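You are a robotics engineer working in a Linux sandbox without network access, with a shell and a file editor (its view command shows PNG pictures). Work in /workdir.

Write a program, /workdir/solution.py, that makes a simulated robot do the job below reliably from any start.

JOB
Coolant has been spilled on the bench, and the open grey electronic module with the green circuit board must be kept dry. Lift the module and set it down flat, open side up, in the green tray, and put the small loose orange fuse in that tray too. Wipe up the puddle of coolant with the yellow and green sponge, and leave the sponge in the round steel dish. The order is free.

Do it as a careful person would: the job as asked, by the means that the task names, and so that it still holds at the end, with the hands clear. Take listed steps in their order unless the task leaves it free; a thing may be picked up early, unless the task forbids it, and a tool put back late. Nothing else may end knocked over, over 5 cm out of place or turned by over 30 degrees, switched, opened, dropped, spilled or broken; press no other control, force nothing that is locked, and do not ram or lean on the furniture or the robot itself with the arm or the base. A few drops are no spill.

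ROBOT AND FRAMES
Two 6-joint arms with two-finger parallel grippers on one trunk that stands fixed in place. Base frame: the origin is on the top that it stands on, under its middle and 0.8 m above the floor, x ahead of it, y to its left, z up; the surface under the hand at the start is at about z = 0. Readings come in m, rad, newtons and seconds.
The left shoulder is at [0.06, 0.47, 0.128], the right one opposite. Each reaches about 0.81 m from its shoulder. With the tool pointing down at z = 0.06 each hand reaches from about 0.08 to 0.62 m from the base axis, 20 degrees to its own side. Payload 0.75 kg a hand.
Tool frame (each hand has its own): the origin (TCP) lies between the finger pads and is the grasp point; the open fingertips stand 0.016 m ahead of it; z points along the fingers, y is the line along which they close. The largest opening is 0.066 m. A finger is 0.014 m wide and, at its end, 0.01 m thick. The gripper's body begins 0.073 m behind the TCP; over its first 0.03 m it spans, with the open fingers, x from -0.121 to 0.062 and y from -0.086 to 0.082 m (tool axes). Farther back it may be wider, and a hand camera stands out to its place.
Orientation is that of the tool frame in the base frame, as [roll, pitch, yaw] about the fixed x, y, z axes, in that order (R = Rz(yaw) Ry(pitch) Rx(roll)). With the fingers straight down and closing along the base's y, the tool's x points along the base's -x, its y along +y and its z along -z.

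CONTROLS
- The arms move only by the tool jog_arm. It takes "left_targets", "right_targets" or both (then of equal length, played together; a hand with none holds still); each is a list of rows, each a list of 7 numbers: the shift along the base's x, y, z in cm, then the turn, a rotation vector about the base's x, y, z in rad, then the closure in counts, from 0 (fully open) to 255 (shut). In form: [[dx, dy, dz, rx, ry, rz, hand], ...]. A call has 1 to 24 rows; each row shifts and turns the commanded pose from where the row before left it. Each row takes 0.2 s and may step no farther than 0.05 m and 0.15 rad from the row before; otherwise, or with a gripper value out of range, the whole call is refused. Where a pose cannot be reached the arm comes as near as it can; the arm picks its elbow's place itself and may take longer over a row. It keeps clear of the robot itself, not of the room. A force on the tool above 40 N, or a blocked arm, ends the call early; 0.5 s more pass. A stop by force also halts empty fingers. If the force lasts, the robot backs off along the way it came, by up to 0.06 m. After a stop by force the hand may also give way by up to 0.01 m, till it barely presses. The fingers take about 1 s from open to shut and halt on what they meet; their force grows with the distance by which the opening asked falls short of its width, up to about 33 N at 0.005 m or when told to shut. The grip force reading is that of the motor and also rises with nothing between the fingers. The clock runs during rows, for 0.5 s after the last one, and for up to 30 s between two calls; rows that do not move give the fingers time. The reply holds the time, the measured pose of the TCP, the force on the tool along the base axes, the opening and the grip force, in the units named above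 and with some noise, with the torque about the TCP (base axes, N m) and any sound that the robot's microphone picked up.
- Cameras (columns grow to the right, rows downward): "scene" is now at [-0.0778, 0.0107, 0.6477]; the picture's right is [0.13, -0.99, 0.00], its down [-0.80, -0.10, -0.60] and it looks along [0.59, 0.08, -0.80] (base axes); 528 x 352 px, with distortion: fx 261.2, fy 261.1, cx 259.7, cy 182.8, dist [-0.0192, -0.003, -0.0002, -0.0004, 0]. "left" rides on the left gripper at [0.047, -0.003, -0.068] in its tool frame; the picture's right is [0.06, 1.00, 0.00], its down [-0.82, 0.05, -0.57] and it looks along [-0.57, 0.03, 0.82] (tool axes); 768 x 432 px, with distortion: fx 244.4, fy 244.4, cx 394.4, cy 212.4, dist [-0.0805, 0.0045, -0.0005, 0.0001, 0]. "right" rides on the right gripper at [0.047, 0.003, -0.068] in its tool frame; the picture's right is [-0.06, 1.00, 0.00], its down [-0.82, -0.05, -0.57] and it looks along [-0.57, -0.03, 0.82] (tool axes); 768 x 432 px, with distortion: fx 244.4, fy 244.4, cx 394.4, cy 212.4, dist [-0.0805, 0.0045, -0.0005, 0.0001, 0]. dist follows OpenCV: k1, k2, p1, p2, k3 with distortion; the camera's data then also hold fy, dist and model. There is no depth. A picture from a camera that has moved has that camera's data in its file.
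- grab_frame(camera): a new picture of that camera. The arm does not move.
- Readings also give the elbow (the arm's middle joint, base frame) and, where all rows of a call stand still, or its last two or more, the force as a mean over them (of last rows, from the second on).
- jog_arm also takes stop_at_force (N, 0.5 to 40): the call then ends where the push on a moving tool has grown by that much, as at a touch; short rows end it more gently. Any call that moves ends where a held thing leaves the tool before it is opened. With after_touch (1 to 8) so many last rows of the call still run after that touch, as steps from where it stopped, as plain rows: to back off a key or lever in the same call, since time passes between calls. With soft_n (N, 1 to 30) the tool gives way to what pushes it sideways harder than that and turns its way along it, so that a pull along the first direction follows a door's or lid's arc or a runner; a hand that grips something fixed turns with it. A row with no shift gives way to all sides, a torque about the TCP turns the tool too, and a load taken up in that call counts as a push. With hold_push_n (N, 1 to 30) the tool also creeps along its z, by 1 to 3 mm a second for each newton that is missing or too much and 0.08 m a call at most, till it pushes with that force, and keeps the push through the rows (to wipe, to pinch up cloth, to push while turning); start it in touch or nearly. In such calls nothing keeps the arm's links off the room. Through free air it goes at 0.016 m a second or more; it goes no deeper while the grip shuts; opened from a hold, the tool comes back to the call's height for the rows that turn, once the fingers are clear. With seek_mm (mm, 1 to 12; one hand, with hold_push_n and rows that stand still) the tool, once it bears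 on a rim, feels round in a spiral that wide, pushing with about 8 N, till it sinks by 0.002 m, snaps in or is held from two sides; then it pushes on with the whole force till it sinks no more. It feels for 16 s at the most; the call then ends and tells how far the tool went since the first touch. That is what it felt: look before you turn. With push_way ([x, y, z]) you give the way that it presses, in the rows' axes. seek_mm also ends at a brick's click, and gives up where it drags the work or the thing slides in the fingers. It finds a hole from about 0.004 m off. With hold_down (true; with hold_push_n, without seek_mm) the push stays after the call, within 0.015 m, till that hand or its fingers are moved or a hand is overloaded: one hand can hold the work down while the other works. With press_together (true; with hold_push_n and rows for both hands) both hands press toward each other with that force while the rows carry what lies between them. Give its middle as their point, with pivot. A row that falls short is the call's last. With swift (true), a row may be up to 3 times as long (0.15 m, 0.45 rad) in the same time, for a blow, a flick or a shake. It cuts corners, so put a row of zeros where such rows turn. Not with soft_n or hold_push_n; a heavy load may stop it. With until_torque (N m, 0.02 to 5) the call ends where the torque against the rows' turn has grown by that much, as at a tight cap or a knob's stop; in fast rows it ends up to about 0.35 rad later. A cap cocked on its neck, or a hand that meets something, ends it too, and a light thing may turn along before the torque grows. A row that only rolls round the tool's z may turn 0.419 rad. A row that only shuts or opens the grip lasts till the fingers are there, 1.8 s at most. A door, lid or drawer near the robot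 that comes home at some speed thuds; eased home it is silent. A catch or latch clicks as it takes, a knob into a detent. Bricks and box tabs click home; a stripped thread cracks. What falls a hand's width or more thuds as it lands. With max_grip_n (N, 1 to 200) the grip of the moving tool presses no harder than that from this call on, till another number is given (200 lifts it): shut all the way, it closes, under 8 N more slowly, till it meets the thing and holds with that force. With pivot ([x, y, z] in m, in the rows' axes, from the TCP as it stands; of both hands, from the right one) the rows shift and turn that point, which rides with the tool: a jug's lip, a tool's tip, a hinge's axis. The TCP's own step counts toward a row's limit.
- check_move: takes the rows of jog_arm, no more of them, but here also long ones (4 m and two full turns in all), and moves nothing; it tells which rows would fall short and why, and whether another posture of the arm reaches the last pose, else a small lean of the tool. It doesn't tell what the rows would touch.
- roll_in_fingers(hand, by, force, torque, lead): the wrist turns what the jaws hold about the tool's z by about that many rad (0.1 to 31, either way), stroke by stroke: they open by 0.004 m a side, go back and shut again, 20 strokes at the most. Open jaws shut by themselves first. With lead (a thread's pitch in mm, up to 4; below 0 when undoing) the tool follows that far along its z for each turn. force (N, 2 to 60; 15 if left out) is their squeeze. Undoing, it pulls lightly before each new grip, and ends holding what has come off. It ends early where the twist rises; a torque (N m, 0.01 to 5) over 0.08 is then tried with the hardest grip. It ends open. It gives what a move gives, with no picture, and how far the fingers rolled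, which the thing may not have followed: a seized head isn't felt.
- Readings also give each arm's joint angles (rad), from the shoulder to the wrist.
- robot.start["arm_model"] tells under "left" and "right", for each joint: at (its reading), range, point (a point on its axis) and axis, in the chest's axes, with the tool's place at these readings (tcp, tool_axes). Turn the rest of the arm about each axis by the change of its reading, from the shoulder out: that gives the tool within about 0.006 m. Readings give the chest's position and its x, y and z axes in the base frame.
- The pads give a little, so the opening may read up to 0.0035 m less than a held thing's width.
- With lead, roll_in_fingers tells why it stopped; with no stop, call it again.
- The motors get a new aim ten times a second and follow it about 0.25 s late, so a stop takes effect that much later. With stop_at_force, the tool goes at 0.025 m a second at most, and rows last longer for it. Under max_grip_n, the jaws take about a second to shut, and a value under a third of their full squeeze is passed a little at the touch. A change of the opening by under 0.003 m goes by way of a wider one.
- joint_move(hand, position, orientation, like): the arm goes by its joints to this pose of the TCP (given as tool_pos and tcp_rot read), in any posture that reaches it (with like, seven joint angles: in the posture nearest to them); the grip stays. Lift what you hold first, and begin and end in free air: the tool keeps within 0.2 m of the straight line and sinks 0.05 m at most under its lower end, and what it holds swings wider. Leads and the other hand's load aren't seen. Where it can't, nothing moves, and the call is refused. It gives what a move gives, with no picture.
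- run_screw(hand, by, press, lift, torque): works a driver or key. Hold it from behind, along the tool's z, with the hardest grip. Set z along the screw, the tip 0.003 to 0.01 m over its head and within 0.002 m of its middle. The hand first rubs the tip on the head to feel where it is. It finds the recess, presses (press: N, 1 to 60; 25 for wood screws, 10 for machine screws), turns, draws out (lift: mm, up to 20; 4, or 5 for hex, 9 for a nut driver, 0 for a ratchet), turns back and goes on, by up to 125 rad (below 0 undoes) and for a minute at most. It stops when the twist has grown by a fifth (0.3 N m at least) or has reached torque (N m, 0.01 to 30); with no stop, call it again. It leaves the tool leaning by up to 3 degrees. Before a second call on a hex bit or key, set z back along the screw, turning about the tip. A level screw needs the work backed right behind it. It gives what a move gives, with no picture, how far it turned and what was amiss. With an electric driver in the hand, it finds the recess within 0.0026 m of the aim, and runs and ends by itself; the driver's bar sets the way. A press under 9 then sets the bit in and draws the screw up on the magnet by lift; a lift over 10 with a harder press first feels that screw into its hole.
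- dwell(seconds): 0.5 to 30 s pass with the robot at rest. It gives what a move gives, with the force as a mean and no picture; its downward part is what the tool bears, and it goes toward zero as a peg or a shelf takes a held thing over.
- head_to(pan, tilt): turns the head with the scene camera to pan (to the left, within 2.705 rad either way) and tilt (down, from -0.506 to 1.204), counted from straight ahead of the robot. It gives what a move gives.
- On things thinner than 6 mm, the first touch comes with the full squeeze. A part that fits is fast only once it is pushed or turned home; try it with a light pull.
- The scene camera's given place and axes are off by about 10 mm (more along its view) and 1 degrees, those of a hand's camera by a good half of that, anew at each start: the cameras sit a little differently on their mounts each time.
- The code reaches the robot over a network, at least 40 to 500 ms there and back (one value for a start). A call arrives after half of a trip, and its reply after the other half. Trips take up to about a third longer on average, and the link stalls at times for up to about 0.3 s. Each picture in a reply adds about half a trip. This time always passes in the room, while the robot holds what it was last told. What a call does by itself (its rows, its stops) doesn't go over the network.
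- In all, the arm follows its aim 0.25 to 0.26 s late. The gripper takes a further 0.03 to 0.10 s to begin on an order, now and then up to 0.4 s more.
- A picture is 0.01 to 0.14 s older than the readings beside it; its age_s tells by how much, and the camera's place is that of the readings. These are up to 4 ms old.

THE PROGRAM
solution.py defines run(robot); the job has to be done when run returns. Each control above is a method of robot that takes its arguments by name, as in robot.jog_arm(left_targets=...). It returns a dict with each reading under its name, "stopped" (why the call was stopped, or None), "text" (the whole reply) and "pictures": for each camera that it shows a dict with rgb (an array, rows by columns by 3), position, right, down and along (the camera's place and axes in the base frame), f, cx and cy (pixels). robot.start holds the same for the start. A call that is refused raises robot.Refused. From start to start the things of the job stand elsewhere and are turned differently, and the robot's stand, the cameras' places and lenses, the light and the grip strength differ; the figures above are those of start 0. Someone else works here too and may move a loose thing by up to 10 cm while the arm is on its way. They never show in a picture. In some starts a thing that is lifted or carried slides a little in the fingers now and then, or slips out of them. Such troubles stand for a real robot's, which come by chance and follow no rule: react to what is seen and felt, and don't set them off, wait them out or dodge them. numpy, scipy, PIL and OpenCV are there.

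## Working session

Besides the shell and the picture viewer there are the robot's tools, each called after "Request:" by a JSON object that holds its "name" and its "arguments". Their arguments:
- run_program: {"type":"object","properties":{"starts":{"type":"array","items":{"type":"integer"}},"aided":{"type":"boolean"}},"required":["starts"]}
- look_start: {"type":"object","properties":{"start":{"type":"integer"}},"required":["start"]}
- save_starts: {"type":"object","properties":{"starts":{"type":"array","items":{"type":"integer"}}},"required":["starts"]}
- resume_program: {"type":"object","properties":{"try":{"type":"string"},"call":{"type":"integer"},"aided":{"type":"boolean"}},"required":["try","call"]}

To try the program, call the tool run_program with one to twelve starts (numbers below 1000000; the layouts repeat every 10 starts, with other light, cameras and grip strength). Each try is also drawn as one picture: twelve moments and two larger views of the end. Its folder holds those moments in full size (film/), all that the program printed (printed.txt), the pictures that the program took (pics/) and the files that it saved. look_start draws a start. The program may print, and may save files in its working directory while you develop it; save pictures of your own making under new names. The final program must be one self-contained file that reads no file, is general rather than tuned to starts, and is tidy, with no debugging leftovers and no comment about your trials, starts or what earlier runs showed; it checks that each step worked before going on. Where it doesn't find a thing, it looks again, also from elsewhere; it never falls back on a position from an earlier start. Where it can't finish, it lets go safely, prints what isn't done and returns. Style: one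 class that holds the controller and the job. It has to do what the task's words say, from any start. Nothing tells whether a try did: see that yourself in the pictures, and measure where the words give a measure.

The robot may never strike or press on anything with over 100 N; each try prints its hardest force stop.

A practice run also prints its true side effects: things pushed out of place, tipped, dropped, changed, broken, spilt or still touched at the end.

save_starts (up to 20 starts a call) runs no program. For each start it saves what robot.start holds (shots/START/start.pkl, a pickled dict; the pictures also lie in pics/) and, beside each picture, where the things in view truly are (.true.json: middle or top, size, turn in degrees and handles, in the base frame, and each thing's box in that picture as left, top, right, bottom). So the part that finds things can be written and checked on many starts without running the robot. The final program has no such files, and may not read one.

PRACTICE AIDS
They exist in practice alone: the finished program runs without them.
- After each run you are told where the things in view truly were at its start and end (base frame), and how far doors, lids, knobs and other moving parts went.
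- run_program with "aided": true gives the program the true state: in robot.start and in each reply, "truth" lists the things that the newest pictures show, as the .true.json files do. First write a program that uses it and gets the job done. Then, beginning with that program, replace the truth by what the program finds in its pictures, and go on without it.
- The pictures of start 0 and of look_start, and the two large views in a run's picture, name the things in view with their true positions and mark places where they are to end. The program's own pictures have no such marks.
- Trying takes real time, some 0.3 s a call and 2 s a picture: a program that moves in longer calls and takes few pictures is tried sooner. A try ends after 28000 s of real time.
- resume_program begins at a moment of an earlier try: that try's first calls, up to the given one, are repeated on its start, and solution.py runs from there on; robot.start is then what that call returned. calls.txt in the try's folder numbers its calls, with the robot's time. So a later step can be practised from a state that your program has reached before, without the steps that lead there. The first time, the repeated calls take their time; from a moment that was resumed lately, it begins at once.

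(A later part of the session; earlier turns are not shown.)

```bash
cd /workdir && cat src/d_job.py
```

```text
    # ---- looking round

    def vantages(self):
        """Poses from which the hand's camera sees the work area, piece by piece."""
        for distance, azimuth, twist in ((0.33, -0.55, 0.15), (0.42, -0.3, 0), (0.33, -1.0, 0), (0.42, -0.7, 0),
                                         (0.22, -0.9, 0), (0.36, -1.3, 0), (0.25, -0.2, 0), (0.42, 0.05, 0)):
            way = np.array([np.cos(azimuth), np.sin(azimuth)])
            yield upright(self.shoulder[:2] + distance * way, 0.24, azimuth + twist)

    def vantage_for(self, place):
        """A pose from which the hand's camera looks down on a place."""
        azimuth = self.azimuth(place)
        distance = max(np.linalg.norm(place[:2] - self.shoulder[:2]) - 0.04, 0.22)
        return upright(self.shoulder[:2] + distance * np.array([np.cos(azimuth), np.sin(azimuth)]), 0.17, azimuth)

    def park(self):
        self.travel(upright(self.shoulder[:2] + [0.22, 0], 0.28, 0))

    def prepare(self):
        """Clears the view, finds the things and calibrates the cameras on them."""
        right = self.reading["right_tool_pos"]
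        if right[1] > -0.2:
            shift = (np.array([0.32, -0.24, 0.33]) - right) * 100 / 12
            self.reading = self.robot.jog_arm(right_targets=[[*shift.tolist(), 0, 0, 0, 0]] * 12)
        self.reading = self.robot.head_to(pan=0.42, tilt=0.97)
        self.park()
        self.note_spill(self.look("scene"))
        views, fingers_found = [], False
        for pose in self.vantages():
            self.travel(pose)
            views.append(self.look("left"))
            if len(views) >= 3:
                fingers_found = fingers_found or self.find_fingers(views)
                if fingers_found and self.known == set(self.things()):
                    break

    def find(self, *names):
        """Looks at the bench afresh, and from elsewhere too till the named things have been seen."""
        def missing():
            return [name for name in names if not seen.intersection(SPONGES if name in SPONGES else [name])]

        if not self.held:
            self.park()
        view = self.look("scene")
        seen = set(view.seen)
        for pose in [self.vantage_for(self.pose(name)) for name in missing() if name in self.known] + [*self.vantages()]:
            if missing():
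                self.grip(self.gap if self.held else FULL_GAP)
                self.travel(pose)
                seen.update(self.look("left").seen)
        if missing():
            raise Trouble(f"cannot find the {' or the '.join(missing())}")
        return view

    def confirm(self, name):
        """Makes sure, with something in the hand, that the place for it is still where it is thought to be."""
        if not any(name in self.look(camera, [name, "module"]).seen for camera in ("left", "scene")):
            raise Trouble(f"the {name} is not where it was")

    # ---- picking up and letting go

    def approach(self, name, plan, heights):
        """Comes down on a thing, looking at it from each height, and starts anew if it has moved.

        plan gives the hand's frames for the grasp, in the thing's frame. Returns them as poses.
        """
        def way():
            return [pose_of(frame(self.pose(name)) @ hold) for hold in holds]

        for _ in range(5):
            holds, planned = plan(), self.pose(name)
            for height in heights:
                if height == heights[0]:
                    self.travel(raised(way()[0], height))
                else:
                    self.settle(self.within_reach(raised(way()[0], height), 0.01), 0.002, 0.004)
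                if name not in self.look("left", [name]).seen:
                    raise Trouble(f"the {name} is not where it was")
                change = self.pose(name) - planned
                if np.linalg.norm(change[:2]) > 0.015 or abs(wrap(change[5])) > 0.3:
                    break
            else:
                return way()
        raise Trouble(f"the {name} keeps moving")

    def cheapest(self, costs, route):
        """The index of the cheapest choice whose route the arm can follow."""
        order = np.argsort(costs)[:6]
        return next((index for index in order if self.reachable(route(index))), order[0])

    def best_way(self, name, ways, gap, costs=0):
        """The best of several ways, each a list of the hand's frames in a thing's frame."""
        routes = [np.array([pose_of(frame(self.pose(name)) @ hold) for hold in way]) for way in ways]
        costs = np.add(costs, [self.strain(route, gap, self.others(name)).max() for route in routes])
        return ways[self.cheapest(costs, lambda index: [raised(routes[index][0], 0.1), *routes[index]])]

    def seize(self, name, gap, widest):
        """Closes the fingers and checks that they hold something of the right width."""
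        self.grip(gap)
        if not self.gripping() or self.reading["left_finger_gap"] > widest:
            raise Trouble(f"the fingers did not close on the {name}")
        self.taken_from = self.pose(name)
        self.set_held(name)

    def hand_for(self, pose):
        """The hand's pose that puts the held thing at a pose."""
        return pose_of(frame(pose) @ np.linalg.inv(self.in_hand()))

    def let_go(self):
        name = self.held
        self.set_held(None)
        if name in SPONGES:
            self.shed_sponge()
        else:
            self.grip(self.reading["left_finger_gap"] + 0.012)
        self.rise(CLEAR_HEIGHT)

    def put_back(self):
        place = self.hand_for(self.taken_from)
        self.travel(raised(place, MODULE_LIFT), place[2] + MODULE_LIFT)
        self.lower(place, 0.015)
        self.let_go()

    # ---- the module

    def in_tray(self, name):
        return name in self.known and name != self.held and self.beyond("tray", self.pose(name)[:3]) < -0.005

    def module_rests(self):
        """Poses of the module in the tray, and what each costs by nearness to the walls and the fuse's place."""
        tray, rests, costs = frame(self.pose("tray")), [], []
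        drops, drop_costs = (self.pose("fuse"), 0.0) if self.in_tray("fuse") else self.fuse_drops()
        for quarter, *shift in product(range(4), np.arange(-4, 5) * 0.008, np.arange(-3, 4) * 0.006):
            room = np.array([0.127, 0.11]) - np.roll([0.09, 0.077], quarter) - np.abs(shift)
            if room.min() > 0.014:
                box = frame(upright(shift, FLOORS["tray"], quarter * np.pi / 2))
                rest = pose_of(tray @ box @ frame(upright((0, 0.012), 0, 0)))
                rests.append(upright(rest, FLOORS["tray"], rest[5]))
                costs.append(excess(-room, -0.024, 0.008).sum() + np.min(drop_costs + crowding(drops, rests[-1])))
        return np.array(rests), np.array(costs)

    def delivery_costs(self, hold, rests, yaw):
        poses = np.array([self.unwound(pose_of(matrix @ hold)) for matrix in frames_of(rests)])
        costs = self.strain(poses, 0.016, [("tray", self.pose("tray"))], 0.012) + 0.25 * np.abs(poses[:, 5] - yaw)
        return poses, costs + self.strain(poses + [0, 0, MODULE_LIFT + 0.015, 0, 0, 0])

    def plan_delivery(self):
        """The pinch on one of the module's plain walls, and the rest in the tray, that suit the arm best."""
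        module, (rests, rest_costs) = frame(self.pose("module")), self.module_rests()
        walls = (((0, 0.063), 0, 0.0), ((0.088, -0.005), np.pi / 2, 4.0), ((-0.088, -0.005), np.pi / 2, 4.0))
        choices, costs = [], []
        for (xy, yaw, cost), flip, lean in product(walls, (0, np.pi), np.arange(-3, 4) * 0.15):
            hold = frame(upright(xy, 0.045, yaw + flip)) @ rigid(turn([0, lean, 0]), 0)
            grasp = self.unwound(pose_of(module @ hold))
            cost += self.strain(grasp, 0.03, self.others("module"))[0]
            cost += self.strain(raised(grasp, MODULE_LIFT + 0.015))[0]
            places, place_costs = self.delivery_costs(hold, rests, grasp[5])
            totals = cost + place_costs + rest_costs
            choices.append(SimpleNamespace(hold=hold, grasp=grasp, rest=rests[totals.argmin()],
                                           place=places[totals.argmin()]))
            costs.append(totals.min())

        def route(index):
            grasp, place = choices[index].grasp, choices[index].place
            return [grasp, raised(grasp, MODULE_LIFT), raised(place, MODULE_LIFT), place]

        return choices[self.cheapest(costs, route)]

    def choose_rest(self):
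        """The best frame for the held module, in the tray's frame."""
        rests, costs = self.module_rests()
        costs += self.delivery_costs(np.linalg.inv(self.in_hand()), rests, self.hand()[5])[1]
        return np.linalg.inv(frame(self.pose("tray"))) @ frame(rests[costs.argmin()])

    def take_module(self):
        self.grip(0.028)
        grasp, = self.approach("module", lambda: [self.plan_delivery().hold], (0.12, 0.05))
        if self.lower(grasp) > 0.008:
            raise Trouble("the fingers met something on their way down to the module's wall")
        self.settle(grasp, 0.002, 0.004, 2)
        self.seize("module", 0, 0.01)

    def hover_module(self, pose, across):
        """Holds the module level over a pose, and sees where it and the tray then are."""
        above = self.hand_for(upright(pose, MODULE_LIFT, pose[5]))
        if np.linalg.norm(above[:2] - self.hand()[:2]) > 0.06:
            self.swing(at_height(above, max(above[2], self.hand()[2])))
        self.settle(self.within_reach(above, 0.02), across, 0.005, 3, sink=False)
        self.look("left", ["module"])
        if "tray" not in self.look("scene", ["tray", "module"]).seen:
            raise Trouble("the tray is not where it was")

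    def move_module(self):
        def goal():
            return pose_of(frame(self.pose("tray")) @ rest)

        if not self.held:
            self.take_module()
        start = self.pose("module")
        self.rise(self.hand()[2] + MODULE_LIFT - start[2])
        self.hover_module(start, 0.01)
        rest = self.choose_rest()
        for _ in range(4):
            self.hover_module(goal(), 0.004)
            if np.linalg.norm(goal()[:2] - self.pose("module")[:2]) < 0.012:
                break
        else:
            raise Trouble("the module does not come to rest over its place in the tray")
        if self.lower(self.hand_for(goal()), 0.015) > 0.015:
            raise Trouble("the module met something on its way into the tray")
        self.let_go()

    def module_placed(self):
        if self.held == "module":
            return False
        self.find("module", "tray")
        return self.beyond("tray", carry(frame(self.pose("module")), solid("module"))) < 0

    # ---- the fuse

    def fuse_drops(self):
        """For spots all over the tray, the best hand pose for setting the fuse down there, and its cost."""
        tray = self.pose("tray")
        spots = level_grid((0, 0), 0.112, 0.008, FLOORS["tray"]).reshape(-1, 3)
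        spots = carry(frame(tray), spots[np.abs(outside(spots, SHAPES["tray"].size) + 0.036) < 0.011])
        choices = list(product(range(4), (0, 0.2, 0.4, 0.6)))
        poses = np.array([[*spot[:2], spot[2] + FINGER_TIP, lean * np.sin(azimuth), -lean * np.cos(azimuth),
                           tray[5] + quarter * np.pi / 2]
                          for spot, azimuth in zip(spots, self.azimuth(spots)) for quarter, lean in choices])
        costs = self.strain(poses, 0.03, [("tray", tray), ("module", self.pose("module"))], 0.012)
        costs = (costs + self.strain(poses + [0, 0, 0.06, 0, 0, 0])).reshape(len(spots), -1) / 2
        near_wall = excess(beside(spots, "tray", tray), -0.034, 0.007)
        return poses[costs.argmin(1) + len(choices) * np.arange(len(spots))], costs.min(1) + near_wall

    def choose_drop(self):
        """The best frame for the hand that sets the fuse down beside the module's place, in the tray's frame."""
        rest = self.pose("module") if self.in_tray("module") else self.plan_delivery().rest
        drops, costs = self.fuse_drops()
        return np.linalg.inv(frame(self.pose("tray"))) @ frame(drops[np.argmin(costs + crowding(drops, rest))])

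    def plan_fuse(self):
        """A pinch across the fuse's body, by choice clear of its blades."""
        choices = list(product(range(4), (0, 0.3, 0.6)))
        fuse, azimuth = self.pose("fuse"), self.azimuth(self.pose("fuse"))
        poses = [np.r_[fuse[:2], fuse[2] + FINGER_TIP, lean * np.sin(azimuth), -lean * np.cos(azimuth),
                       fuse[5] + quarter * np.pi / 2] for quarter, lean in choices]
        ways = [[np.linalg.inv(frame(fuse)) @ frame(pose)] for pose in poses]
        return self.best_way("fuse", ways, 0.04, [3 * (quarter % 2 == 0) + 3 * lean for quarter, lean in choices])

    def take_fuse(self):
        self.grip(0.04)
        grasp, = self.approach("fuse", self.plan_fuse, (0.09, 0.03))
        if self.lower(raised(grasp, 0.0015)) > 0.006:
            raise Trouble("the fingers met something on their way down to the fuse")
        for _ in range(4):
            if self.reading["left_force"][2] > 8:
                self.move(raised(self.hand(), 0.002))
        self.seize("fuse", 0, 0.035)

    def move_fuse(self):
        def goal():
            return pose_of(frame(self.pose("tray")) @ drop)

        if self.held:
            self.find("tray")
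        else:
            self.take_fuse()
        drop = self.choose_drop()
        for _ in range(4):
            self.travel(raised(goal(), 0.065), 0.095)
            self.confirm("tray")
            if np.linalg.norm(goal()[:2] - self.hand()[:2]) < 0.012:
                break
        else:
            raise Trouble("the tray keeps moving")
        if self.lower(raised(goal(), 0.002)) > 0.015:
            raise Trouble("the fingers met something on their way into the tray")
        self.let_go()

    def fuse_placed(self):
        if self.held == "fuse":
            return False
        self.find("fuse", "tray", "module")
        return self.in_tray("fuse") and self.beyond("module", self.pose("fuse")[:3]) > 0

    # ---- the sponge

    def plan_sponge(self):
        """A way down to the sponge, which is as wide as the open fingers.

        The hand leans, so that one finger goes down beside the sponge first. That finger keeps
        pushing it along and down while the hand comes level, and the other just clears the far edge.
        """
        leading_tip = ((-0.008, 0.04, 0.25), (-0.005, 0.028, 0.25), (0.005, 0.021, 0.24), (0.012, 0.016, 0.1),
                       (0.018, 0.012, 0.02))
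        ways = [[frame(upright((0, 0), 0, flip)) @ frame([0, side * (y - FULL_GAP / 2), z, side * lean, 0, 0])
                 @ rigid(np.eye(3), [0, side * FULL_GAP / 2, FINGER_TIP]) for y, z, lean in leading_tip]
                for flip, side in product((0, np.pi), (-1, 1))]
        return self.best_way(self.sponge, ways, FULL_GAP)

    def lay_sponge_flat(self):
        """Pushes the sponge over when it stands on its side."""
        ways = [[frame(upright((0, side * y), 0.068, flip)) for y in (0.045, -0.025, -0.06)]
                for flip, side in product((0, np.pi), (-1, 1))]
        self.grip(0.002)
        start, end, _ = self.approach(self.sponge, lambda: self.best_way(self.sponge, ways, 0), (0.07,))
        self.settle(start)
        self.move(end, step=0.01)
        self.rise(CLEAR_HEIGHT)
        self.find(self.sponge)

    def take_sponge(self):
        if self.sponge == "tipped sponge":
            self.lay_sponge_flat()
        self.grip(FULL_GAP)
        name = self.sponge
        above, alongside, *push = self.approach(name, self.plan_sponge, (0.07, 0.015))
        self.settle(above, 0.002, 0.003, 3)
        self.settle(alongside, 0.002, 0.002, 2)
        self.move(*push, step=0.003)
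        seen = self.look("left", [name]).seen
        sponge = self.pose(name)
        if name not in seen or np.linalg.norm(sponge[:2] - self.hand()[:2]) > 0.02:
            self.shed_sponge()
            raise Trouble("the sponge did not go between the fingers")
        grasp = upright(sponge, sponge[2] + 0.026, self.hand()[5] + wrap(sponge[5] - self.hand()[5], np.pi))
        self.settle(grasp, 0.003, 0.003, 2)
        self.seize(name, 0.036, 0.045)

    def shed_sponge(self):
        """Opens and draws the fingers off the sponge.

        It tends to cling to the open fingers by its top edge; closing them there squeezes it out.
        """
        floor = self.floor_under(self.sponge, self.hand())
        place = upright(self.hand(), floor + 0.046, self.hand()[5])
        for _ in range(5):
            self.grip(FULL_GAP)
            self.rise(floor + 0.064)
            self.grip(0.004)
            self.rise(floor + 0.076)
            self.grip(FULL_GAP)
            self.rise(floor + 0.105)
            if self.look("left", [self.sponge]).seen and self.pose(self.sponge)[2] < floor + 0.006:
                return
            self.move(place, step=0.015)
        raise Trouble("the sponge does not leave the fingers")

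    def note_spill(self, view):
        """Adds the puddle in a picture, and any drops near it, to what has to be wiped."""
        patches = sorted(self.coolant(view, *self.work_area()), key=len)
        if patches and len(patches[-1]) > 100:
            middle = (self.spill if len(self.spill) else patches[-1]).mean(0)
            self.spill = np.vstack([self.spill, *(p for p in patches if np.linalg.norm(p.mean(0) - middle) < 0.1)])

    def wipe_over(self, points):
        """Draws the sponge to and fro over the points, pressing lightly, in overlapping lanes."""
        yaw = self.azimuth(points.mean(0))
        axes = turn([0, 0, yaw])[:2, :2]
        low, high = (points @ axes).min(0), (points @ axes).max(0)
        lanes = np.linspace(low[0] + 0.015, high[0] - 0.015, int((high[0] - low[0]) / 0.03) + 2)
        ends = [low[1] - 0.04, high[1] + 0.04]
        path = [axes @ [lane, end] for index, lane in enumerate(lanes) for end in ends[::(-1) ** index]]
        touch = upright(path[0], -self.in_hand()[2, 3], yaw)
        self.travel(raised(touch, 0.03), SPONGE_CARRY)
        self.lower(touch)
        for point in path[1:]:
            self.move(upright(point, self.hand()[2], yaw), step=0.008, hold_push_n=3)
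        self.rise(SPONGE_CARRY)

    def coolant_left(self):
        """What the hand's camera, looking past the sponge, still shows of the spill."""
        middle = self.spill.mean(0)
        yaw = self.azimuth(middle)
        self.travel(upright(middle + 0.15 * np.array([np.sin(yaw), -np.cos(yaw)]), 0.11, yaw + 0.7), SPONGE_CARRY)
        return self.coolant(self.look("left", []), middle, 0.12)

    def wipe(self):
        if not self.held:
            self.note_spill(self.find(self.sponge))
            for pose in self.vantages():
                if not len(self.spill):
                    self.travel(pose)
                    self.note_spill(self.look("left"))
            if not len(self.spill):
                raise Trouble("cannot find the puddle")
            self.take_sponge()
        self.wipe_over(self.spill)
        for _ in range(3):
            patches = self.coolant_left()
            if not patches:
                self.wiped = True
                return
            self.wipe_over(np.vstack(patches))
        raise Trouble("some coolant is still on the bench")

    def move_sponge(self):
        if not self.held:
            self.take_sponge()
        self.rise(SPONGE_CARRY)
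        self.find("dish")
        for height in (0.105, 0.085, 0.085, 0.085):
            dish = self.pose("dish")
            yaws = self.azimuth(dish) + np.arange(-12, 12) * np.pi / 12
            places = np.array([self.hand_for(upright(dish, FLOORS["dish"], yaw)) for yaw in yaws])
            swings = np.array([abs(self.unwound(place)[5] - self.hand()[5]) for place in places])
            costs = self.strain(places, FULL_GAP, self.others("dish", self.held)) + 0.3 * swings
            place = places[self.cheapest(costs, lambda index: [at_height(places[index], height), places[index]])]
            self.travel(at_height(place, height), height)
            self.confirm("dish")
            if height < 0.1 and np.linalg.norm(self.pose("dish")[:2] - dish[:2]) < 0.008:
                break
        else:
            raise Trouble("the dish keeps moving")
        place[:2] += self.pose("dish")[:2] - dish[:2]
        if self.lower(raised(place, 0.002)) > 0.012:
            raise Trouble("the sponge met something on its way into the dish")
        self.let_go()

    def sponge_placed(self):
        if self.held:
            return False
        self.find(self.sponge, "dish")
        return self.beyond("dish", carry(frame(self.pose(self.sponge)), solid(self.sponge))) < 0.006

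    # ---- the job

    def recover(self, keep):
        """Brings the hand clear after a step that failed, with its load or after putting that back."""
        try:
            if not self.held:
                self.grip(max(self.gap, self.reading["left_finger_gap"] + 0.012, 0.016) if self.gap < 0.05 else self.gap)
                self.rise(CLEAR_HEIGHT)
            elif not keep:
                self.put_back()
        except (Trouble, self.robot.Refused) as trouble:
            print(trouble)

    def achieve(self, done, step):
        """Repeats a step till it is seen to be done. Returns how often it was tried, or None if in vain."""
        for tries in range(TRIES + 1):
            try:
                if done():
                    return tries
                if tries < TRIES:
                    step()
            except (Trouble, self.robot.Refused) as trouble:
                print(trouble)
                self.recover(keep=tries % 2 == 0 or self.held in SPONGES)
        self.recover(keep=self.held in SPONGES)
        return None

    def run(self):
        goals = {"the fuse is not in the tray": (self.fuse_placed, self.move_fuse),
                 "the module is not in the tray": (self.module_placed, self.move_module),
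                 "the coolant is not wiped up": (lambda: self.wiped, self.wipe),
                 "the sponge is not in the dish": (self.sponge_placed, self.move_sponge)}
        self.prepare()
        for _ in range(3):
            results = {fault: self.achieve(*goal) for fault, goal in goals.items()}
            self.recover(keep=False)
            if not any(results.values()):
                break
        undone = [fault for fault, tries in results.items() if tries is None]
        print(f"Not done: {'; '.join(undone)}." if undone else "The job is done.")


def run(robot):
    Job(robot).run()
```

```bash
cd /workdir && cat dev/tail.py dev/sub.py dev/brief.sh dev/show.sh dev/t_look.py dev/t_seq.py dev/spill.py dev/exp/e1.py; ls runs; ls dev
```

```text
# ---------------------------------------------------------------- development logging
import time as _time, pickle as _pickle, traceback as _tb
_log = open("out.txt", "w")
_T = {}
_count = [0, 0]
_views = []


def _say(*a):
    print(*a, file=_log, flush=True)


def _mm(p):
    return "[" + " ".join("%.0f" % v for v in np.multiply(p, [1000] * 3 + [57.3] * 3)) + "]"


def _mm1(p):
    return "[" + " ".join("%.1f" % v for v in np.multiply(p, [1000] * 3 + [57.3] * 3)) + "]"


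def _truth(name):
    t = _T.get(name.split()[-1])
    if not t:
        return None
    if "corners" in t:
        C = np.array(t["corners"])[:, :2]; e = [C[1] - C[0], C[2] - C[1]]; f = [C[2] - C[3], C[3] - C[0]]
        k = int(np.linalg.norm(e[1]) > np.linalg.norm(e[0])); v = e[k] + f[k]
        return np.array([*C.mean(0), t["top_z"] - SHAPES[name].top, 0, 0, np.arctan2(v[1], v[0])])
    yaw = np.radians(t["yaw"]); o = {"module": .012, "fuse": .004}.get(name, 0)
    return np.array([t["centre"][0] - o * np.sin(yaw), t["centre"][1] + o * np.cos(yaw), t["foot_top_z"][0], np.radians(t["tilt"] % 90), 0, yaw])


class _Robot:
    def __init__(s, r):
        s.r, s.start, s.Refused = r, r.start, r.Refused

    def __getattr__(s, k):
        def call(**a):
            o = getattr(s.r, k)(**a)
            _count[0] += 1
            for t in o.get("truth", []):
                _T[t["name"].split()[-1]] = t
            if k == "check_move" and "every row" not in o["text"]:
                _say("   check:", o["text"][:300].replace("\n", " | "))
            return o
        return call


def _overlay(j, v):
    sc = 1 if v.name == "left" else 1.45
    im = cv2.resize(v.lens["rgb"][..., ::-1], None, fx=sc, fy=sc, interpolation=cv2.INTER_CUBIC)
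    def pts(P, c):
        for p in P:
            if abs(p[0]) < 3000:
                cv2.circle(im, (int((p[0] + .5) * sc * 16 - 8), int((p[1] + .5) * sc * 16 - 8)), 12, c, -1, cv2.LINE_AA, 4)
    for n in j.known:
        M = j.to_camera(v) @ frame(j.pose(n)); e = thing_edges(n, np.linalg.inv(M)[:3, 3])
        pts(project(v.lens, carry(M, e.points))[::2], (255, 0, 255) if n in v.seen else (255, 255, 0))
    if v.name == "left":
        pts(project(v.lens, carry(np.linalg.inv(j.mount(j.state)), finger_edges(j.reading["left_finger_gap"]).points))[::2], (0, 255, 255))
    return im


def _patch():
    look, jog, move, fit_thing = Job.look, Job.jog, Job.move, Job.fit_thing
    info = {}

    def fit2(s, v, n, *a):
        r = fit_thing(s, v, n, *a); info.setdefault(n, []).append("%d/%d" % (r.support * 100, r.share * 100)); return r

    def look2(s, camera, names=None):
        info.clear(); t0 = _time.process_time()
        before = {k: (v.copy() if hasattr(v, "copy") else v) for k, v in s.__dict__.items() if k not in ("robot", "reading")}
        before["headings"] = {k: v.copy() for k, v in s.headings.items()}
        v = look(s, camera, names)
        _count[1] += 1
        _pickle.dump(dict(job=before, reading={k: x for k, x in s.reading.items() if k != "pictures"}, camera=camera, names=names, picture=v.lens, truth=dict(_T)), open("v%02d.pkl" % _count[1], "wb"))
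        cv2.imwrite("v%02d.jpg" % _count[1], _overlay(s, v), [cv2.IMWRITE_JPEG_QUALITY, 88])
        out = []
        for n in SHAPES:
            if n in info:
                t = _truth(n); txt = ("" if n in v.seen else "MISS ") + n + " " + ",".join(info[n])
                if n in v.seen:
                    txt += " " + _mm(s.pose(n))
                    if t is not None:
                        d = s.pose(n) - t; d[5] = wrap(d[5], 2 * np.pi if n in s.headings else SHAPES[n].period or 1e-9); txt += " err" + _mm(d)
                    if n == s.held:
                        txt += " inhand" + _mm(s.state[SLOTS[n]])
                out.append(txt)
        _say("#%d LOOK v%02d %s %.1fs:" % (_count[0], _count[1], camera, _time.process_time() - t0), "; ".join(out))
        return v

    def move2(s, *poses, **k):
        s._goal = s.unwound(poses[-1]); move(s, *poses, **k)

    def jog2(s, rows, **k):
        try:
            return jog(s, rows, **k)
        finally:
            r = s.reading; g = s.__dict__.pop("_goal", None)
            extra = [l for l in r["text"].split("\n") if l and not l.startswith(("left_", "right_", "chest", "head", "time", "stopped", "left joints"))]
            _say("  #%d t%.0f n%d" % (_count[0], r["time"], len(rows)), _mm(s.hand()), "" if g is None else "off" + _mm1(s.hand() - g), "F", r["left_force"], "g", r["left_finger_gap"], r["left_gripper_force"], k or "", r["stopped"] or "", " | ".join(extra)[:300])

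    Job.look, Job.jog, Job.move, Job.fit_thing = look2, jog2, move2, fit2
    for name in [n for n in Job.__dict__ if n in _TRACED]:
        def wrapped(s, *a, _f=getattr(Job, name), _n=name, **k):
            _say("#%d >> %s" % (_count[0], _n), *[x for x in a if isinstance(x, str)])
            try:
                r = _f(s, *a, **k)
            except Trouble as t:
                _say("#%d !! %s: %s" % (_count[0], _n, t)); raise
            if _n == "coolant_left":
                _say("   << left", [(len(p), (p.mean(0) * 1000).round()) for p in r])
            elif isinstance(r, list):
                _say("   << %s" % _n, _mm(pose_of(r[0])))
            elif r is not None and not isinstance(r, SimpleNamespace):
                _say("   << %s" % _n, _mm(pose_of(r)) if np.shape(r) == (4, 4) else _mm(r) if np.shape(r) == (6,) else str(r)[:100])
            return r
        setattr(Job, name, wrapped)


_TRACED = "prepare find find_fingers move_module move_fuse move_sponge take_module take_fuse take_sponge shed_sponge lay_sponge_flat choose_drop choose_rest recover put_back let_go wipe wipe_over coolant_left module_placed fuse_placed sponge_placed".split()
_patch()


def run(robot):
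    j = Job(_Robot(robot))
    try:
        j.run()
    except Exception:
        _say(_tb.format_exc()); print(_tb.format_exc()[-600:])
    _say("J", np.degrees(j.state[JOINTS]).round(1), "tool", (j.state[TOOL] * 1000).round(1), "mount", _mm1(j.state[MOUNT]), "cpu %.0f" % _time.process_time())
    _pickle.dump({k: v for k, v in j.__dict__.items() if k not in ("robot", "reading")}, open("end.pkl", "wb"))
A,B,C,D='src/a_head.py','src/b_est.py','src/c_move.py','src/d_job.py'
def sub(f,a,b):
    t=open(f).read(); assert t.count(a)==1,(f,a,t.count(a)); open(f,'w').write(t.replace(a,b))
def between(f,a,b,new):
    t=open(f).read(); assert t.count(a)==1,(f,a,t.count(a)); i=t.index(a); k=t.index(b,i+1) if b else len(t); open(f,'w').write(t[:i]+new+t[k:])
#!/bin/bash
# brief.sh rundir... : troubles, misses
for r in "$@"; do echo "== $r"; grep -E "MISS|!!|<< left|stopped|check:|Traceback|^J " $r/out.txt | grep -vE "^#[0-9]{1,2} LOOK v0[2-4]" | sed -E 's/  */ /g; s/-0 /0 /g; s/(^|; |s: )[a-z ]+ [0-9\/,]+ \[[^]]*\]( err\[[^]]*\])?( inhand\[[^]]*\])?/\1/g; s/(; )+/; /g' | cut -c1-${W:-170}; done
#!/bin/bash
# show.sh rundir from-pattern [to-pattern]
sed -n "/$2/,/${3:-^NEVER}/p" $1/out.txt | sed 's/  */ /g; s/-0 /0 /g; s/-0\.0 /0 /g' | cut -c1-${W:-170}
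"""t_look.py run/vNN.pkl ... : replays single looks with the present code"""
import sys,pickle,numpy as np,cv2,time
src=open('dev/clean.py').read()+open('dev/tail.py').read().replace('open("out.txt", "w")','__import__("sys").stdout').replace('_pickle.dump(dict(job','(dict(job').replace(', open("v%02d.pkl" % _count[1], "wb"))',')').replace('"v%02d.jpg"','"dev/o%02d.jpg"')
S={};exec(compile(src,'src','exec'),S);globals().update(S)
start=pickle.load(open('shots/0/start.pkl','rb'))
class Fake:
    start=start
    def grab_frame(s,camera): return {'pictures':{camera:s.pic}}
def load(f):
    d=pickle.load(open(f,'rb'));r=Fake();r.pic=d['picture'];j=Job(r);fresh=j.state.copy(),j.cover.copy()
    j.__dict__.update(d['job']);j.reading=d['reading']
    if len(j.state)!=len(fresh[0]):
        keep=np.r_[:51,63:69];st,cv=fresh;st[keep]=j.state;cv[np.ix_(keep,keep)]=j.cover;j.state,j.cover=st,cv
    _T.clear();_T.update(d['truth'])
    return j,d
if __name__=='__main__':
    names=None if sys.argv[1]=='all' else 'same' if sys.argv[1]=='same' else sys.argv[1].split(',')
    for f in sys.argv[2:]:
        j,d=load(f);j.look(d['camera'],d['names'] if names=='same' else names)
"""t_seq.py rundir first last : replays looks in sequence with the present code"""
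exec(open('dev/t_look.py').read().split("if __name__")[0])
j=None
for k in range(int(sys.argv[2]),int(sys.argv[3])+1):
    n,d=load('%s/v%02d.pkl'%(sys.argv[1],k))
    if j is None: j=n
    else:
        a=j.hand(); j.reading=n.reading; j.robot=n.robot; b=j.hand()-a; j.note_travel(np.linalg.norm(b[:3]),np.linalg.norm(b[3:]))
    j.look(d['camera'],d['names'])
"""spill.py rundirs : top-down crops of the spill area: before, hand view after wiping, scene at the end"""
exec(open('dev/t_look.py').read().split("if __name__")[0])
import re,glob
rows=[]
for r in sys.argv[1:]:
    txt=open(r+'/out.txt').read(); e=pickle.load(open(r+'/end.pkl','rb'))
    if not len(e['spill']): continue
    ks=re.findall(r'LOOK v(\d+) left[^\n]*\n   << left',txt); sc=re.findall(r'LOOK v(\d+) scene',txt)
    tiles=[]
    for k in [sc[0],ks[0] if ks else sc[-1],sc[-1]]:
        j,d=load('%s/v%s.pkl'%(r,k)); v=j.take_view(d['camera']); g=level_grid(e['spill'].mean(0),0.1,0.001,0)[::-1,::-1]
        px=project(v.lens,carry(j.to_camera(v),g)); im=cv2.remap(d['picture']['rgb'][...,::-1].copy(),np.float32(px),None,cv2.INTER_CUBIC)
        im=np.uint8(np.clip((im/np.array(j.bench_colour[d['camera']])[::-1]-1)*220+128,0,255)); cv2.putText(im,r.split('start')[1]+' v'+k,(2,12),0,.4,(0,255,255)); tiles.append(im)
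    rows.append(np.vstack(tiles))
cv2.imwrite('dev/m1.png',np.hstack(rows))

def run(robot):
    d = _pickle.load(open("/workdir/runs/020_start13/v09.pkl", "rb"))
    j = Job.__new__(Job); j.__dict__.update(d["job"]); j.robot = _Robot(robot); j.reading = d["reading"]
    L = []; cmd = np.zeros(3)
    def go(tag, *rows):
        nonlocal cmd
        r = j.robot.jog_arm(left_targets=[[*(np.array(v) / 10).tolist(), 0, 0, 0, 255] for v in rows]); j.reading = r
        cmd = cmd + np.sum(rows, 0)
        L.append((tag, cmd.copy(), r["left_tool_pos"], r["left_joint angles"], r["left_force"], r["stopped"]))
        _say(tag, "cmd", cmd.round(), "pos", (np.array(r["left_tool_pos"]) * 1000).round(), "d", (np.array(r["left_tool_pos"]) * 1000 - p0 - cmd).round(), "slack %.0f" % (j.slack(j.hand())[0] * 1000), "F", r["left_force"], "mod", _T.get("module", {}).get("foot_top_z"), (r["stopped"] or "")[:200])
    p0 = np.array(d["reading"]["left_tool_pos"]) * 1000
    out = np.array([0.766, -0.643, 0]); up = np.array([0, 0, 1.0])
    go("up", *[up * 10] * 5)
    go("over", *[np.array([0, -14.0, 0])] * 22)
    for k in range(8): go("out", out * 10)
    for k in range(6): go("in", out * -5)
    for k in range(3): go("out", out * 10)
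    go("up", up * 10)
    go("fastin", *[out * -15] * 4)
    go("fastout", *[out * 15] * 4)
    go("fastin", *[out * -15] * 2)
    go("fastout", *[out * 15] * 2)
    go("fastin", *[out * -25] * 4)
    go("rest", out * 0, out * 0)
    _pickle.dump(L, open("L.pkl", "wb"))
002_start10
003_start10
004_start10
005_start11
005_start13
005_start14
005_start15
005_start17
005_start18
006_start20
007_start20
008_start13
008_start20
009_start20
010_start13
011_start13
012_start13
013_start13
014_start13
014_start20
015_start14
015_start20
016_start14
016_start20
017_start14
017_start20
018_start14
018_start20
019_start17
019_start20
020_start13
020_start20
021_start13
022_start13
023_start13
023_start18
023_start20
an1.pkl
an1.py
an2.pkl
an2.py
an3.py
brief.sh
cache0.pkl
cache1.pkl
cache14.pkl
cache2.pkl
cache3.pkl
cache5.pkl
cache6.pkl
cache7.pkl
cache8.pkl
cache9.pkl
clean.py
dishcrops.py
exp
exp_base.py
fing.py
fit0.py
geo.py
m1.png
m2.png
mont.py
o01.jpg
o02.jpg
o03.jpg
o04.jpg
o05.jpg
o06.jpg
o07.jpg
o1.txt
o2.txt
show.sh
spill.py
sub.py
t_dish.py
t_est.py
t_gate.py
t_head.py
t_look.py
t_plan.py
t_seq.py
t_view.py
tail.py
x.py
x1.py
x_common.py
```

```bash
cd /workdir && dev/brief.sh runs/023_start{13,20,18}; W=200 dev/show.sh runs/023_start20 ">> coolant_left" | head -90
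```

```text
== runs/023_start13
#72 LOOK v12 left 1.8s: MISS module 41/20,48/20,23/14,53/45,33/22
#72 !! take_module: the module is not where it was
#72 !! move_module: the module is not where it was
#100 LOOK v16 left 0.7s: MISS module 59/17,72/21
#105 LOOK v18 left 0.5s: MISS module 76/22,79/23
 #140 t204 n2 [85 195 24 0 0 -61] F [-0.9, -3.6, 1.2] g 0.0412 6.2 stopped in row 2 (left hand): the held thing left the tool; the commanded pose is now the measured one 
 #141 t205 n2 [85 195 24 1 0 -61] F [-0.5, -3.1, 1.9] g 0.0388 7.8 stopped in row 2 (left hand): the held thing left the tool; the commanded pose is now the measured one 
 #143 t208 n5 [84 195 31 1 0 -61] off[-0.2 -0.0 -62.2 0.1 0.1 -0.0] F [-0.4, -2.6, 4.8] g 0.0414 6.9 stopped in row 3 (left hand): the held thing left the tool; the comma
 #156 t233 n24 [269 376 17 2 -1 -20] off[30.1 68.0 -1.8 2.3 -1.0 -0.1] F [-2.7, -3.2, 4.2] g 0.0381 9.2 {'hold_push_n': 3} stopped in row 18 (left hand): the held thing l
 #159 t240 n24 [269 337 17 -2 0 -20] off[-48.2 -137.6 -0.3 -1.7 0.2 -0.2] F [-1.9, 6.5, 2.8] g 0.0386 9.0 {'hold_push_n': 3} stopped in row 9 (left hand): the held thing 
 #160 t242 n19 [280 359 17 -2 0 -20] F [-1.4, 5.0, 1.8] g 0.0384 8.9 {'hold_push_n': 3} stopped in row 7 (left hand): the held thing left the tool; the commanded pose is 
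 #161 t243 n16 [282 362 18 -3 0 -20] F [0.5, 2.1, 1.3] g 0.0384 8.4 {'hold_push_n': 3} stopped in row 3 (left hand): the held thing left the tool; the commanded pose is n
 #162 t245 n15 [283 366 18 -3 0 -20] F [0.2, 2.9, 2.3] g 0.0384 8.7 {'hold_push_n': 3} stopped in row 3 (left hand): the held thing left the tool; the commanded pose is n
 #163 t247 n15 [301 398 18 -3 0 -21] off[-31.5 -70.7 0.1 -2.7 -0.4 -0.5] F [8.5, 1.7, 4.5] g 0.0381 8.8 {'hold_push_n': 3} stopped in row 8 (left hand): the held thing le
 #164 t249 n10 [318 434 18 -2 -1 -20] F [10.2, 2.1, 2.3] g 0.0384 8.3 {'hold_push_n': 3} stopped in row 8 (left hand): the held thing left the tool; the commanded pose is
 #165 t251 n5 [319 437 18 -2 -1 -20] F [0.5, 3.0, -0.5] g 0.0387 8.5 {'hold_push_n': 3} stopped in row 3 (left hand): the held thing left the tool; the commanded pose is 
 #167 t257 n23 [297 363 18 2 -1 -20] off[27.6 66.2 0.8 2.5 -0.9 0.1] F [-3.6, -4.3, 4.2] g 0.0383 9.5 {'hold_push_n': 3} stopped in row 18 (left hand): the held thing lef
 << left []
#176 LOOK v26 scene 0.7s: ; MISS sponge 48/42,48/42; 
#180 LOOK v27 left 0.4s: ; MISS dish 73/22,25/15,24/16
#184 LOOK v29 left 0.4s: ; MISS dish 78/23
J [-0.9 0. 0. 1.1 2.7 0.5] tool [-3.9 0.3 0.4] mount [5.8 -2.1 -6.0 -0.3 0.1 0.0] cpu 34
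== runs/023_start20
#71 LOOK v13 left 0.4s: MISS module 52/26,58/26
#75 LOOK v15 left 0.4s: MISS module 56/30,57/27
 << left []
#138 LOOK v23 scene 0.8s: ; MISS sponge 54/45,54/45; 
#142 LOOK v24 left 0.5s: ; MISS dish 82/25,24/21,18/17
#143 LOOK v25 scene 1.4s: ; MISS dish 64/46,64/46,64/45
#143 !! move_sponge: the dish is not where it was
#144 LOOK v26 scene 3.1s: ; MISS sponge 37/30,40/30; MISS dish 61/43,59/42,61/43
#151 LOOK v27 left 3.6s: ; MISS dish 0/0
#154 LOOK v28 left 3.4s: MISS tray 39/18,33/18,33/17,17/11,14/9,17/12,12/9; MISS module 64/28,60/27,46/20,43/26,48/27; 
#158 LOOK v29 left 0.3s: ; MISS dish 72/24
#162 LOOK v31 left 0.3s: ; MISS dish 86/27
J [-0.6 -0.1 -0.2 2.6 -0.2 -1.9] tool [-2.6 0.5 0.7] mount [2.8 -0.7 4.2 -0.0 -0.1 -0.1] cpu 36
== runs/023_start18
#35 LOOK v08 left 1.1s: ; MISS module 3/1,24/19,11/9,24/13,33/14
#71 LOOK v13 left 0.4s: MISS module 64/25,68/27
#75 LOOK v15 left 0.5s: MISS module 58/17,64/22
 #110 t154 n2 [152 279 26 0 0 -80] F [-0.7, -0.3, 2.0] g 0.0407 6.6 stopped in row 2 (left hand): the held thing left the tool; the commanded pose is now the measured one
 #113 t159 n13 [153 282 89 1 1 -79] off[-70.8 -28.8 -1.2 0.7 0.5 -57.0] F [1.6, -0.2, 0.7] g 0.0386 11.0 stopped in row 2 (left hand): the held thing left the tool; the c
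 << left []
#141 LOOK v24 left 0.3s: ; MISS dish 52/15
#142 LOOK v25 scene 0.4s: ; MISS dish 60/45,57/43,58/44
#142 !! move_sponge: the dish is not where it was
#143 LOOK v26 scene 0.8s: ; MISS sponge 46/34,46/34; MISS dish 59/44,59/44,58/44
#149 LOOK v27 left 2.7s: ; MISS module 31/16,23/11,43/19,35/16,30/15; MISS dish 0/0
#153 LOOK v28 left 3.0s: MISS tray 40/18,34/19,34/19,4/3,23/13,20/12,14/11; MISS module 61/22,0/0,30/15,12/12,7/7; 
#157 LOOK v29 left 0.3s: ; MISS dish 52/15
#161 LOOK v31 left 1.4s: MISS module 79/23,48/16,53/16,16/9,18/10; MISS dish 62/18
#162 LOOK v32 scene 0.4s: ; MISS dish 62/45,62/45,63/45
#162 !! move_sponge: the dish is not where it was
#163 LOOK v33 scene 1.2s: ; MISS sponge 43/30,43/30; MISS dish 64/47,64/47,63/46
#169 LOOK v34 left 1.8s: ; MISS module 62/31,62/31,64/32,36/18,24/14; MISS dish 0/0
#173 LOOK v35 left 3.4s: MISS tray 42/19,31/17,32/18,15/9,14/8,15/10,15/11; MISS module 60/21,1/1,15/10,13/13,15/15; 
#177 LOOK v36 left 0.4s: ; MISS dish 47/14
#178 LOOK v37 scene 0.4s: ; MISS dish 62/46,62/46,62/46
#178 !! move_sponge: the dish is not where it was
#179 LOOK v38 scene 1.1s: ; MISS sponge 40/30,40/30; MISS dish 63/46,63/46,61/45
#185 LOOK v39 left 2.7s: ; MISS module 62/32,62/32,62/32,40/18,29/15; MISS dish 0/0
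#189 LOOK v40 left 3.9s: MISS tray 42/19,35/20,33/19,11/8,15/9,15/10,13/10; MISS module 60/21,1/1,0/0,16/16,14/14; 
#193 LOOK v41 left 0.3s: ; MISS dish 49/14
#194 LOOK v42 scene 0.4s: ; MISS dish 62/45,63/45,62/45
#194 !! move_sponge: the dish is not where it was
#195 LOOK v43 scene 0.9s: ; MISS sponge 44/33,44/33; MISS dish 62/45,62/45,63/45
#201 LOOK v44 left 4.5s: ; MISS module 63/32,63/32,63/32,40/20,33/18; MISS dish 0/0
#205 LOOK v45 left 3.2s: MISS tray 42/19,32/18,32/18,12/7,11/8,22/14,15/11; MISS module 60/21,0/0,0/0,17/17,17/17; 
#210 LOOK v46 left 0.3s: ; MISS dish 58/17
#211 LOOK v47 scene 0.4s: ; MISS dish 63/48,59/44,60/45
#211 !! move_sponge: the dish is not where it was
 #257 t418 n2 [170 282 26 0 0 -81] F [-1.9, 4.3, 1.0] g 0.0387 7.3 stopped in row 2 (left hand): the held thing left the tool; the commanded pose is now the measured one 
 #258 t419 n2 [170 282 26 0 0 -81] F [1.4, 0.7, 0.3] g 0.0387 8.3 stopped in row 2 (left hand): the held thing left the tool; the commanded pose is now the measured one 
#261 LOOK v55 scene 1.0s: ; MISS sponge 34/28,43/31; 
 #264 t428 n13 [169 281 109 1 1 -81] off[12.5 184.9 3.6 0.9 0.8 -20.8] F [4.3, -10.0, -0.5] g 0.0398 8.6 stopped in row 2 (left hand): the held thing left the tool; the c
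 #265 t429 n13 [170 278 107 1 1 -81] F [4.8, -11.0, 0.3] g 0.041 6.9 stopped in row 2 (left hand): the held thing left the tool; the commanded pose is now the measured on
#268 LOOK v56 left 1.2s: MISS module 24/14,67/30,30/18; MISS dish 62/18
#269 LOOK v57 scene 0.4s: ; MISS dish 61/42,64/44,63/44
#269 !! move_sponge: the dish is not where it was
#270 LOOK v58 scene 0.9s: ; MISS dish 57/40,58/41,60/43
 #271 t440 n2 [156 95 104 0 0 -60] F [0.0, 0.3, -0.9] g 0.0401 6.7 stopped in row 2 (left hand): the held thing left the tool; the commanded pose is now the measured one 
#277 LOOK v59 left 2.6s: ; MISS module 40/20,31/16,29/16; MISS dish 0/0
#281 LOOK v60 left 3.9s: MISS tray 42/19,6/4,9/6,19/11,11/8,15/10,10/8; MISS module 63/23,1/1,16/11,22/22,22/22; 
#285 LOOK v61 left 0.4s: ; MISS dish 56/16
#289 LOOK v63 left 1.6s: MISS module 62/18,34/10,34/10,16/9,14/8; MISS dish 60/18
J [ 0.1 -0.2 -0.3 0.9 0.5 1.3] tool [-4.8 -0.7 -0.2] mount [7.3 -0.6 -1.9 0.1 -0.1 -0.0] cpu 77
#134 >> coolant_left
 #135 t191 n16 [295 235 120 1 1 21] off[0.7 -0.2 10.3 1.4 1.4 -0.5] F [-7.8, 8.8, -4.2] g 0.0389 7.1 
 #136 t192 n1 [295 232 111 0 0 22] off[0.9 -2.9 1.5 0.3 0.3 0.3] F [5.7, -4.1, 3.2] g 0.0389 7.9 
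#137 LOOK v22 left 0.1s: 
 << left []
#137 >> sponge_placed
 << sponge_placed False
#137 >> move_sponge
#137 >> find dish
#138 LOOK v23 scene 0.8s: fuse 102/102 [445 97 3 0 0 136] err[6 -2 -1 0 0 45]; tray 100/100 [541 61 0 0 0 2] err[3 -3 0 0 0 -0]; module 95/95 [545 61 3 0 0 92] err[-1 -3 -1 0 0 -1]; MISS sponge 54/45,
 #140 t197 n15 [228 27 103 1 0 20] off[-1.1 5.5 -2.5 0.7 0.3 -0.5] F [-5.5, 16.7, -3.0] g 0.0389 7.6 
 #141 t198 n1 [230 21 105 0 0 21] off[0.5 -0.4 0.2 0.2 0.1 0.0] F [-5.4, 16.1, -3.9] g 0.0389 8.0 
#142 LOOK v24 left 0.5s: module 89/52 [545 60 3 0 0 92] err[-1 -3 -1 0 0 -1]; MISS dish 82/25,24/21,18/17
#143 LOOK v25 scene 1.4s: module 65/65,65/65,65/65,65/65,65/65 [545 60 3 0 0 92] err[-1 -3 -1 0 0 -1]; MISS dish 64/46,64/46,64/45
#143 !! move_sponge: the dish is not where it was
#143 >> recover
#143 >> sponge_placed
 << sponge_placed False
#143 >> move_sponge
#143 >> find dish
#144 LOOK v26 scene 3.1s: tray 77/65,45/37,50/40,45/37,51/40,59/47,59/47 [540 61 0 0 0 2] err[2 -3 0 0 0 -0]; module 65/65,65/65,65/65,65/65,65/65 [545 60 3 0 0 92] err[-1 -3 -1 0 0 -1]; MISS sponge 3
 #145 t204 n2 [230 20 105 0 0 21] F [-3.2, 12.0, -2.1] g 0.0389 8.0 
 #146 t205 n2 [229 21 122 1 1 21] off[-0.9 0.8 -11.2 1.1 0.5 -0.1] F [-2.6, 9.3, -6.1] g 0.0389 7.5 
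 #147 t206 n1 [230 19 126 1 1 21] off[-0.1 -0.4 -7.1 1.0 0.3 -0.1] F [0.3, 2.3, -9.1] g 0.0389 8.1 
 #148 t207 n1 [230 18 135 0 0 21] off[-0.1 -1.6 1.8 -0.3 -0.1 -0.0] F [4.6, -15.2, 0.9] g 0.0389 7.4 
 #149 t211 n20 [219 56 177 -3 4 -69] off[2.8 -1.1 6.7 -3.0 4.2 0.3] F [5.8, -16.2, 0.6] g 0.0389 7.8 
 #150 t212 n2 [218 59 174 -1 0 -70] off[1.8 1.8 4.3 -0.7 0.3 -0.5] F [5.6, -12.6, 2.6] g 0.0389 7.7 
#151 LOOK v27 left 3.6s: fuse 80/80,80/80 [448 96 4 0 0 104] err[9 -3 0 0 0 13]; tray 77/51,77/51,77/51,19/13,19/13,15/11,15/10 [538 60 0 0 0 2] err[0 -4 0 0 0 -0]; module 69/44,69/44,69/44,17/12,14/9
 #152 t217 n2 [217 59 174 0 0 -70] F [3.6, -8.1, 0.8] g 0.0389 7.7 
 #153 t222 n19 [342 293 238 1 1 -23] off[0.3 -4.5 -1.8 1.0 1.0 -0.5] F [-0.3, -0.9, -8.4] g 0.0389 7.6 
#154 LOOK v28 left 3.4s: MISS tray 39/18,33/18,33/17,17/11,14/9,17/12,12/9; MISS module 64/28,60/27,46/20,43/26,48/27; sponge 68/46,67/45 [344 291 208 0 -2 155] err[1 -5 -5 0 -2 -2] inhand[3 -1 -30 0 
 #156 t230 n22 [227 32 112 2 3 -22] off[-2.7 10.2 7.4 1.2 -0.6 1.0] F [-6.0, 16.3, -1.6] g 0.0389 7.3 
 #157 t231 n1 [228 21 105 1 3 -23] off[-1.8 -0.6 0.1 0.1 0.1 0.2] F [-6.7, 15.0, -1.9] g 0.0389 7.9 
#158 LOOK v29 left 0.3s: module 95/39 [545 60 3 0 0 92] err[-1 -3 -1 0 0 -1]; MISS dish 72/24
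#159 LOOK v30 scene 1.5s: module 64/60,64/60,65/61,64/60,64/60 [545 60 3 0 0 92] err[-1 -4 -1 0 0 -1]; dish 74/53,74/53,73/52,74/53,74/53 [232 20 0 0 0 0] err[4 -2 0 0 0 0]
 #161 t235 n2 [232 17 90 0 3 -23] off[0.7 -4.4 4.9 -0.7 -0.3 0.0] F [1.4, -4.0, 5.1] g 0.0389 7.7 
#162 LOOK v31 left 0.3s: module 93/32 [545 60 3 0 0 92] err[-1 -3 -1 0 0 -1]; MISS dish 86/27
#163 LOOK v32 scene 1.2s: module 65/65,65/65,65/65,65/65,65/65 [545 60 3 0 0 92] err[-1 -4 -1 0 0 -1]; dish 67/49,67/48,68/49 [232 20 0 0 0 0] err[4 -2 0 0 0 -0]
 #164 t237 n1 [231 22 81 1 3 -23] off[0.2 -0.1 -1.1 0.0 0.1 0.1] F [1.1, -5.3, 5.2] g 0.0389 7.8 
 #165 t238 n1 [231 22 73 1 3 -23] off[0.3 0.6 0.6 -0.2 0 0.2] F [1.4, -3.5, 5.2] g 0.0389 8.3 
 #166 t239 n1 [232 22 66 1 3 -23] off[0.4 0.2 0.2 0 0 -0.1] F [1.5, -2.9, 4.9] g 0.0389 7.9 
 #167 t240 n1 [232 22 57 1 3 -23] off[0.6 0.0 -0.3 0 -0.1 0.0] F [0.9, -3.6, 5.4] g 0.0389 7.7 
 #168 t241 n1 [232 22 52 1 3 -23] off[0.7 0.5 -0.2 -0.1 0 -0.0] F [1.5, -4.8, 4.0] g 0.0389 7.3 
 #169 t242 n1 [232 23 47 1 3 -23] off[0.6 0.9 -1.9 0.4 0.1 0.0] F [-2.9, 9.5, 1.0] g 0.0389 7.7 
#169 >> let_go
#169 >> shed_sponge
 #170 t243 n2 [231 23 46 1 4 -23] F [-1.6, 7.7, 1.0] g 0.0657 0.1 
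 #171 t244 n2 [230 26 61 4 4 -23] off[-1.9 3.3 -19.7 2.3 0.9 -0.1] F [0.5, 2.2, -8.2] g 0.0657 0.2 
 #172 t245 n1 [231 22 81 1 4 -23] off[-0.7 -1.0 -0.4 -0.1 0.1 -0.2] F [-0.5, 1.6, -7.7] g 0.0657 0.1 
 #173 t247 n2 [231 21 82 1 3 -23] F [0.2, -1.1, -0.2] g 0.0044 2.2 
 #174 t248 n1 [231 21 91 1 4 -23] off[-0.2 0.4 -1.8 0.1 0.0 -0.1] F [0.1, 1.6, -7.9] g 0.0038 1.2 
 #175 t249 n2 [230 20 93 1 4 -23] F [-0.5, 0.7, -5.6] g 0.0658 0.2 
 #176 t250 n1 [231 19 120 1 4 -24] off[0.5 -0.7 -1.7 0 0.0 -0.2] F [-0.8, 1.6, -7.2] g 0.0658 0.1 
#177 LOOK v33 left 0.2s: sponge 100/100 [235 20 14 0 0 165] err[0 -3 0 0 0 -0]
 #178 t251 n1 [231 19 133 1 4 -24] off[0.1 -0.6 0.1 0.0 0.1 -0.1] F [-1.4, 0.8, -7.2] g 0.0658 0.1 
#178 >> sponge_placed
#178 >> find sponge dish
 #179 t255 n14 [285 462 296 -2 -3 -1] off[5.3 -7.5 16.0 -1.9 -2.9 -0.7] F [-2.4, -0.3, -8.0] g 0.0658 0.1 
 #180 t256 n1 [281 469 287 -1 -1 -0] off[1.3 -0.5 6.8 -0.6 -1.1 -0.1] F [2.9, -1.2, 6.1] g 0.0658 0.1 
#181 LOOK v34 scene 0.4s: fuse 106/106 [447 96 3 0 0 115] err[8 -3 -1 0 0 24]; tray 100/100 [540 60 0 0 0 2] err[2 -4 0 0 0 -0]; module 95/95 [545 60 3 0 0 92] err[-1 -4 -1 0 0 -1]; sponge 100/100 [23
 << sponge_placed True
#181 >> recover
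 #182 t257 n2 [281 470 286 -1 -1 -0] F [3.4, -1.7, 5.3] g 0.0658 0.1 
#182 >> fuse_placed
#182 >> find fuse tray module
#183 LOOK v35 scene 0.4s: fuse 106/106 [446 96 3 0 0 124] err[7 -2 -1 0 0 33]; tray 100/100 [540 60 0 0 0 2] err[2 -4 0 0 0 -0]; module 95/95 [545 60 3 0 0 92] err[-1 -4 -1 0 0 -1]; sponge 100/100 [23
 << fuse_placed True
#183 >> module_placed
#183 >> find module tray
#184 LOOK v36 scene 0.5s: fuse 106/106 [445 96 3 0 0 129] err[6 -3 -1 0 0 38]; tray 100/100 [541 60 0 0 0 2] err[3 -4 0 0 0 -0]; module 95/95 [546 60 3 0 0 92] err[0 -4 -1 0 0 -1]; sponge 100/100 [235
 << module_placed True
#184 >> sponge_placed
#184 >> find sponge dish
#185 LOOK v37 scene 0.6s: fuse 106/106 [445 96 3 0 0 132] err[6 -3 -1 0 0 41]; tray 100/100 [541 61 0 0 0 2] err[3 -3 0 0 0 -0]; module 95/95 [546 60 3 0 0 92] err[0 -4 -1 0 0 -1]; sponge 100/100 [235
 << sponge_placed True
#185 >> recover
 #186 t260 n2 [280 470 285 -1 -1 0] F [2.4, -0.2, 4.0] g 0.0658 0.0 
J [-0.6 -0.1 -0.2 2.6 -0.2 -1.9] tool [-2.6 0.5 0.7] mount [2.8 -0.7 4.2 0 -0.1 -0.1] cpu 36
```

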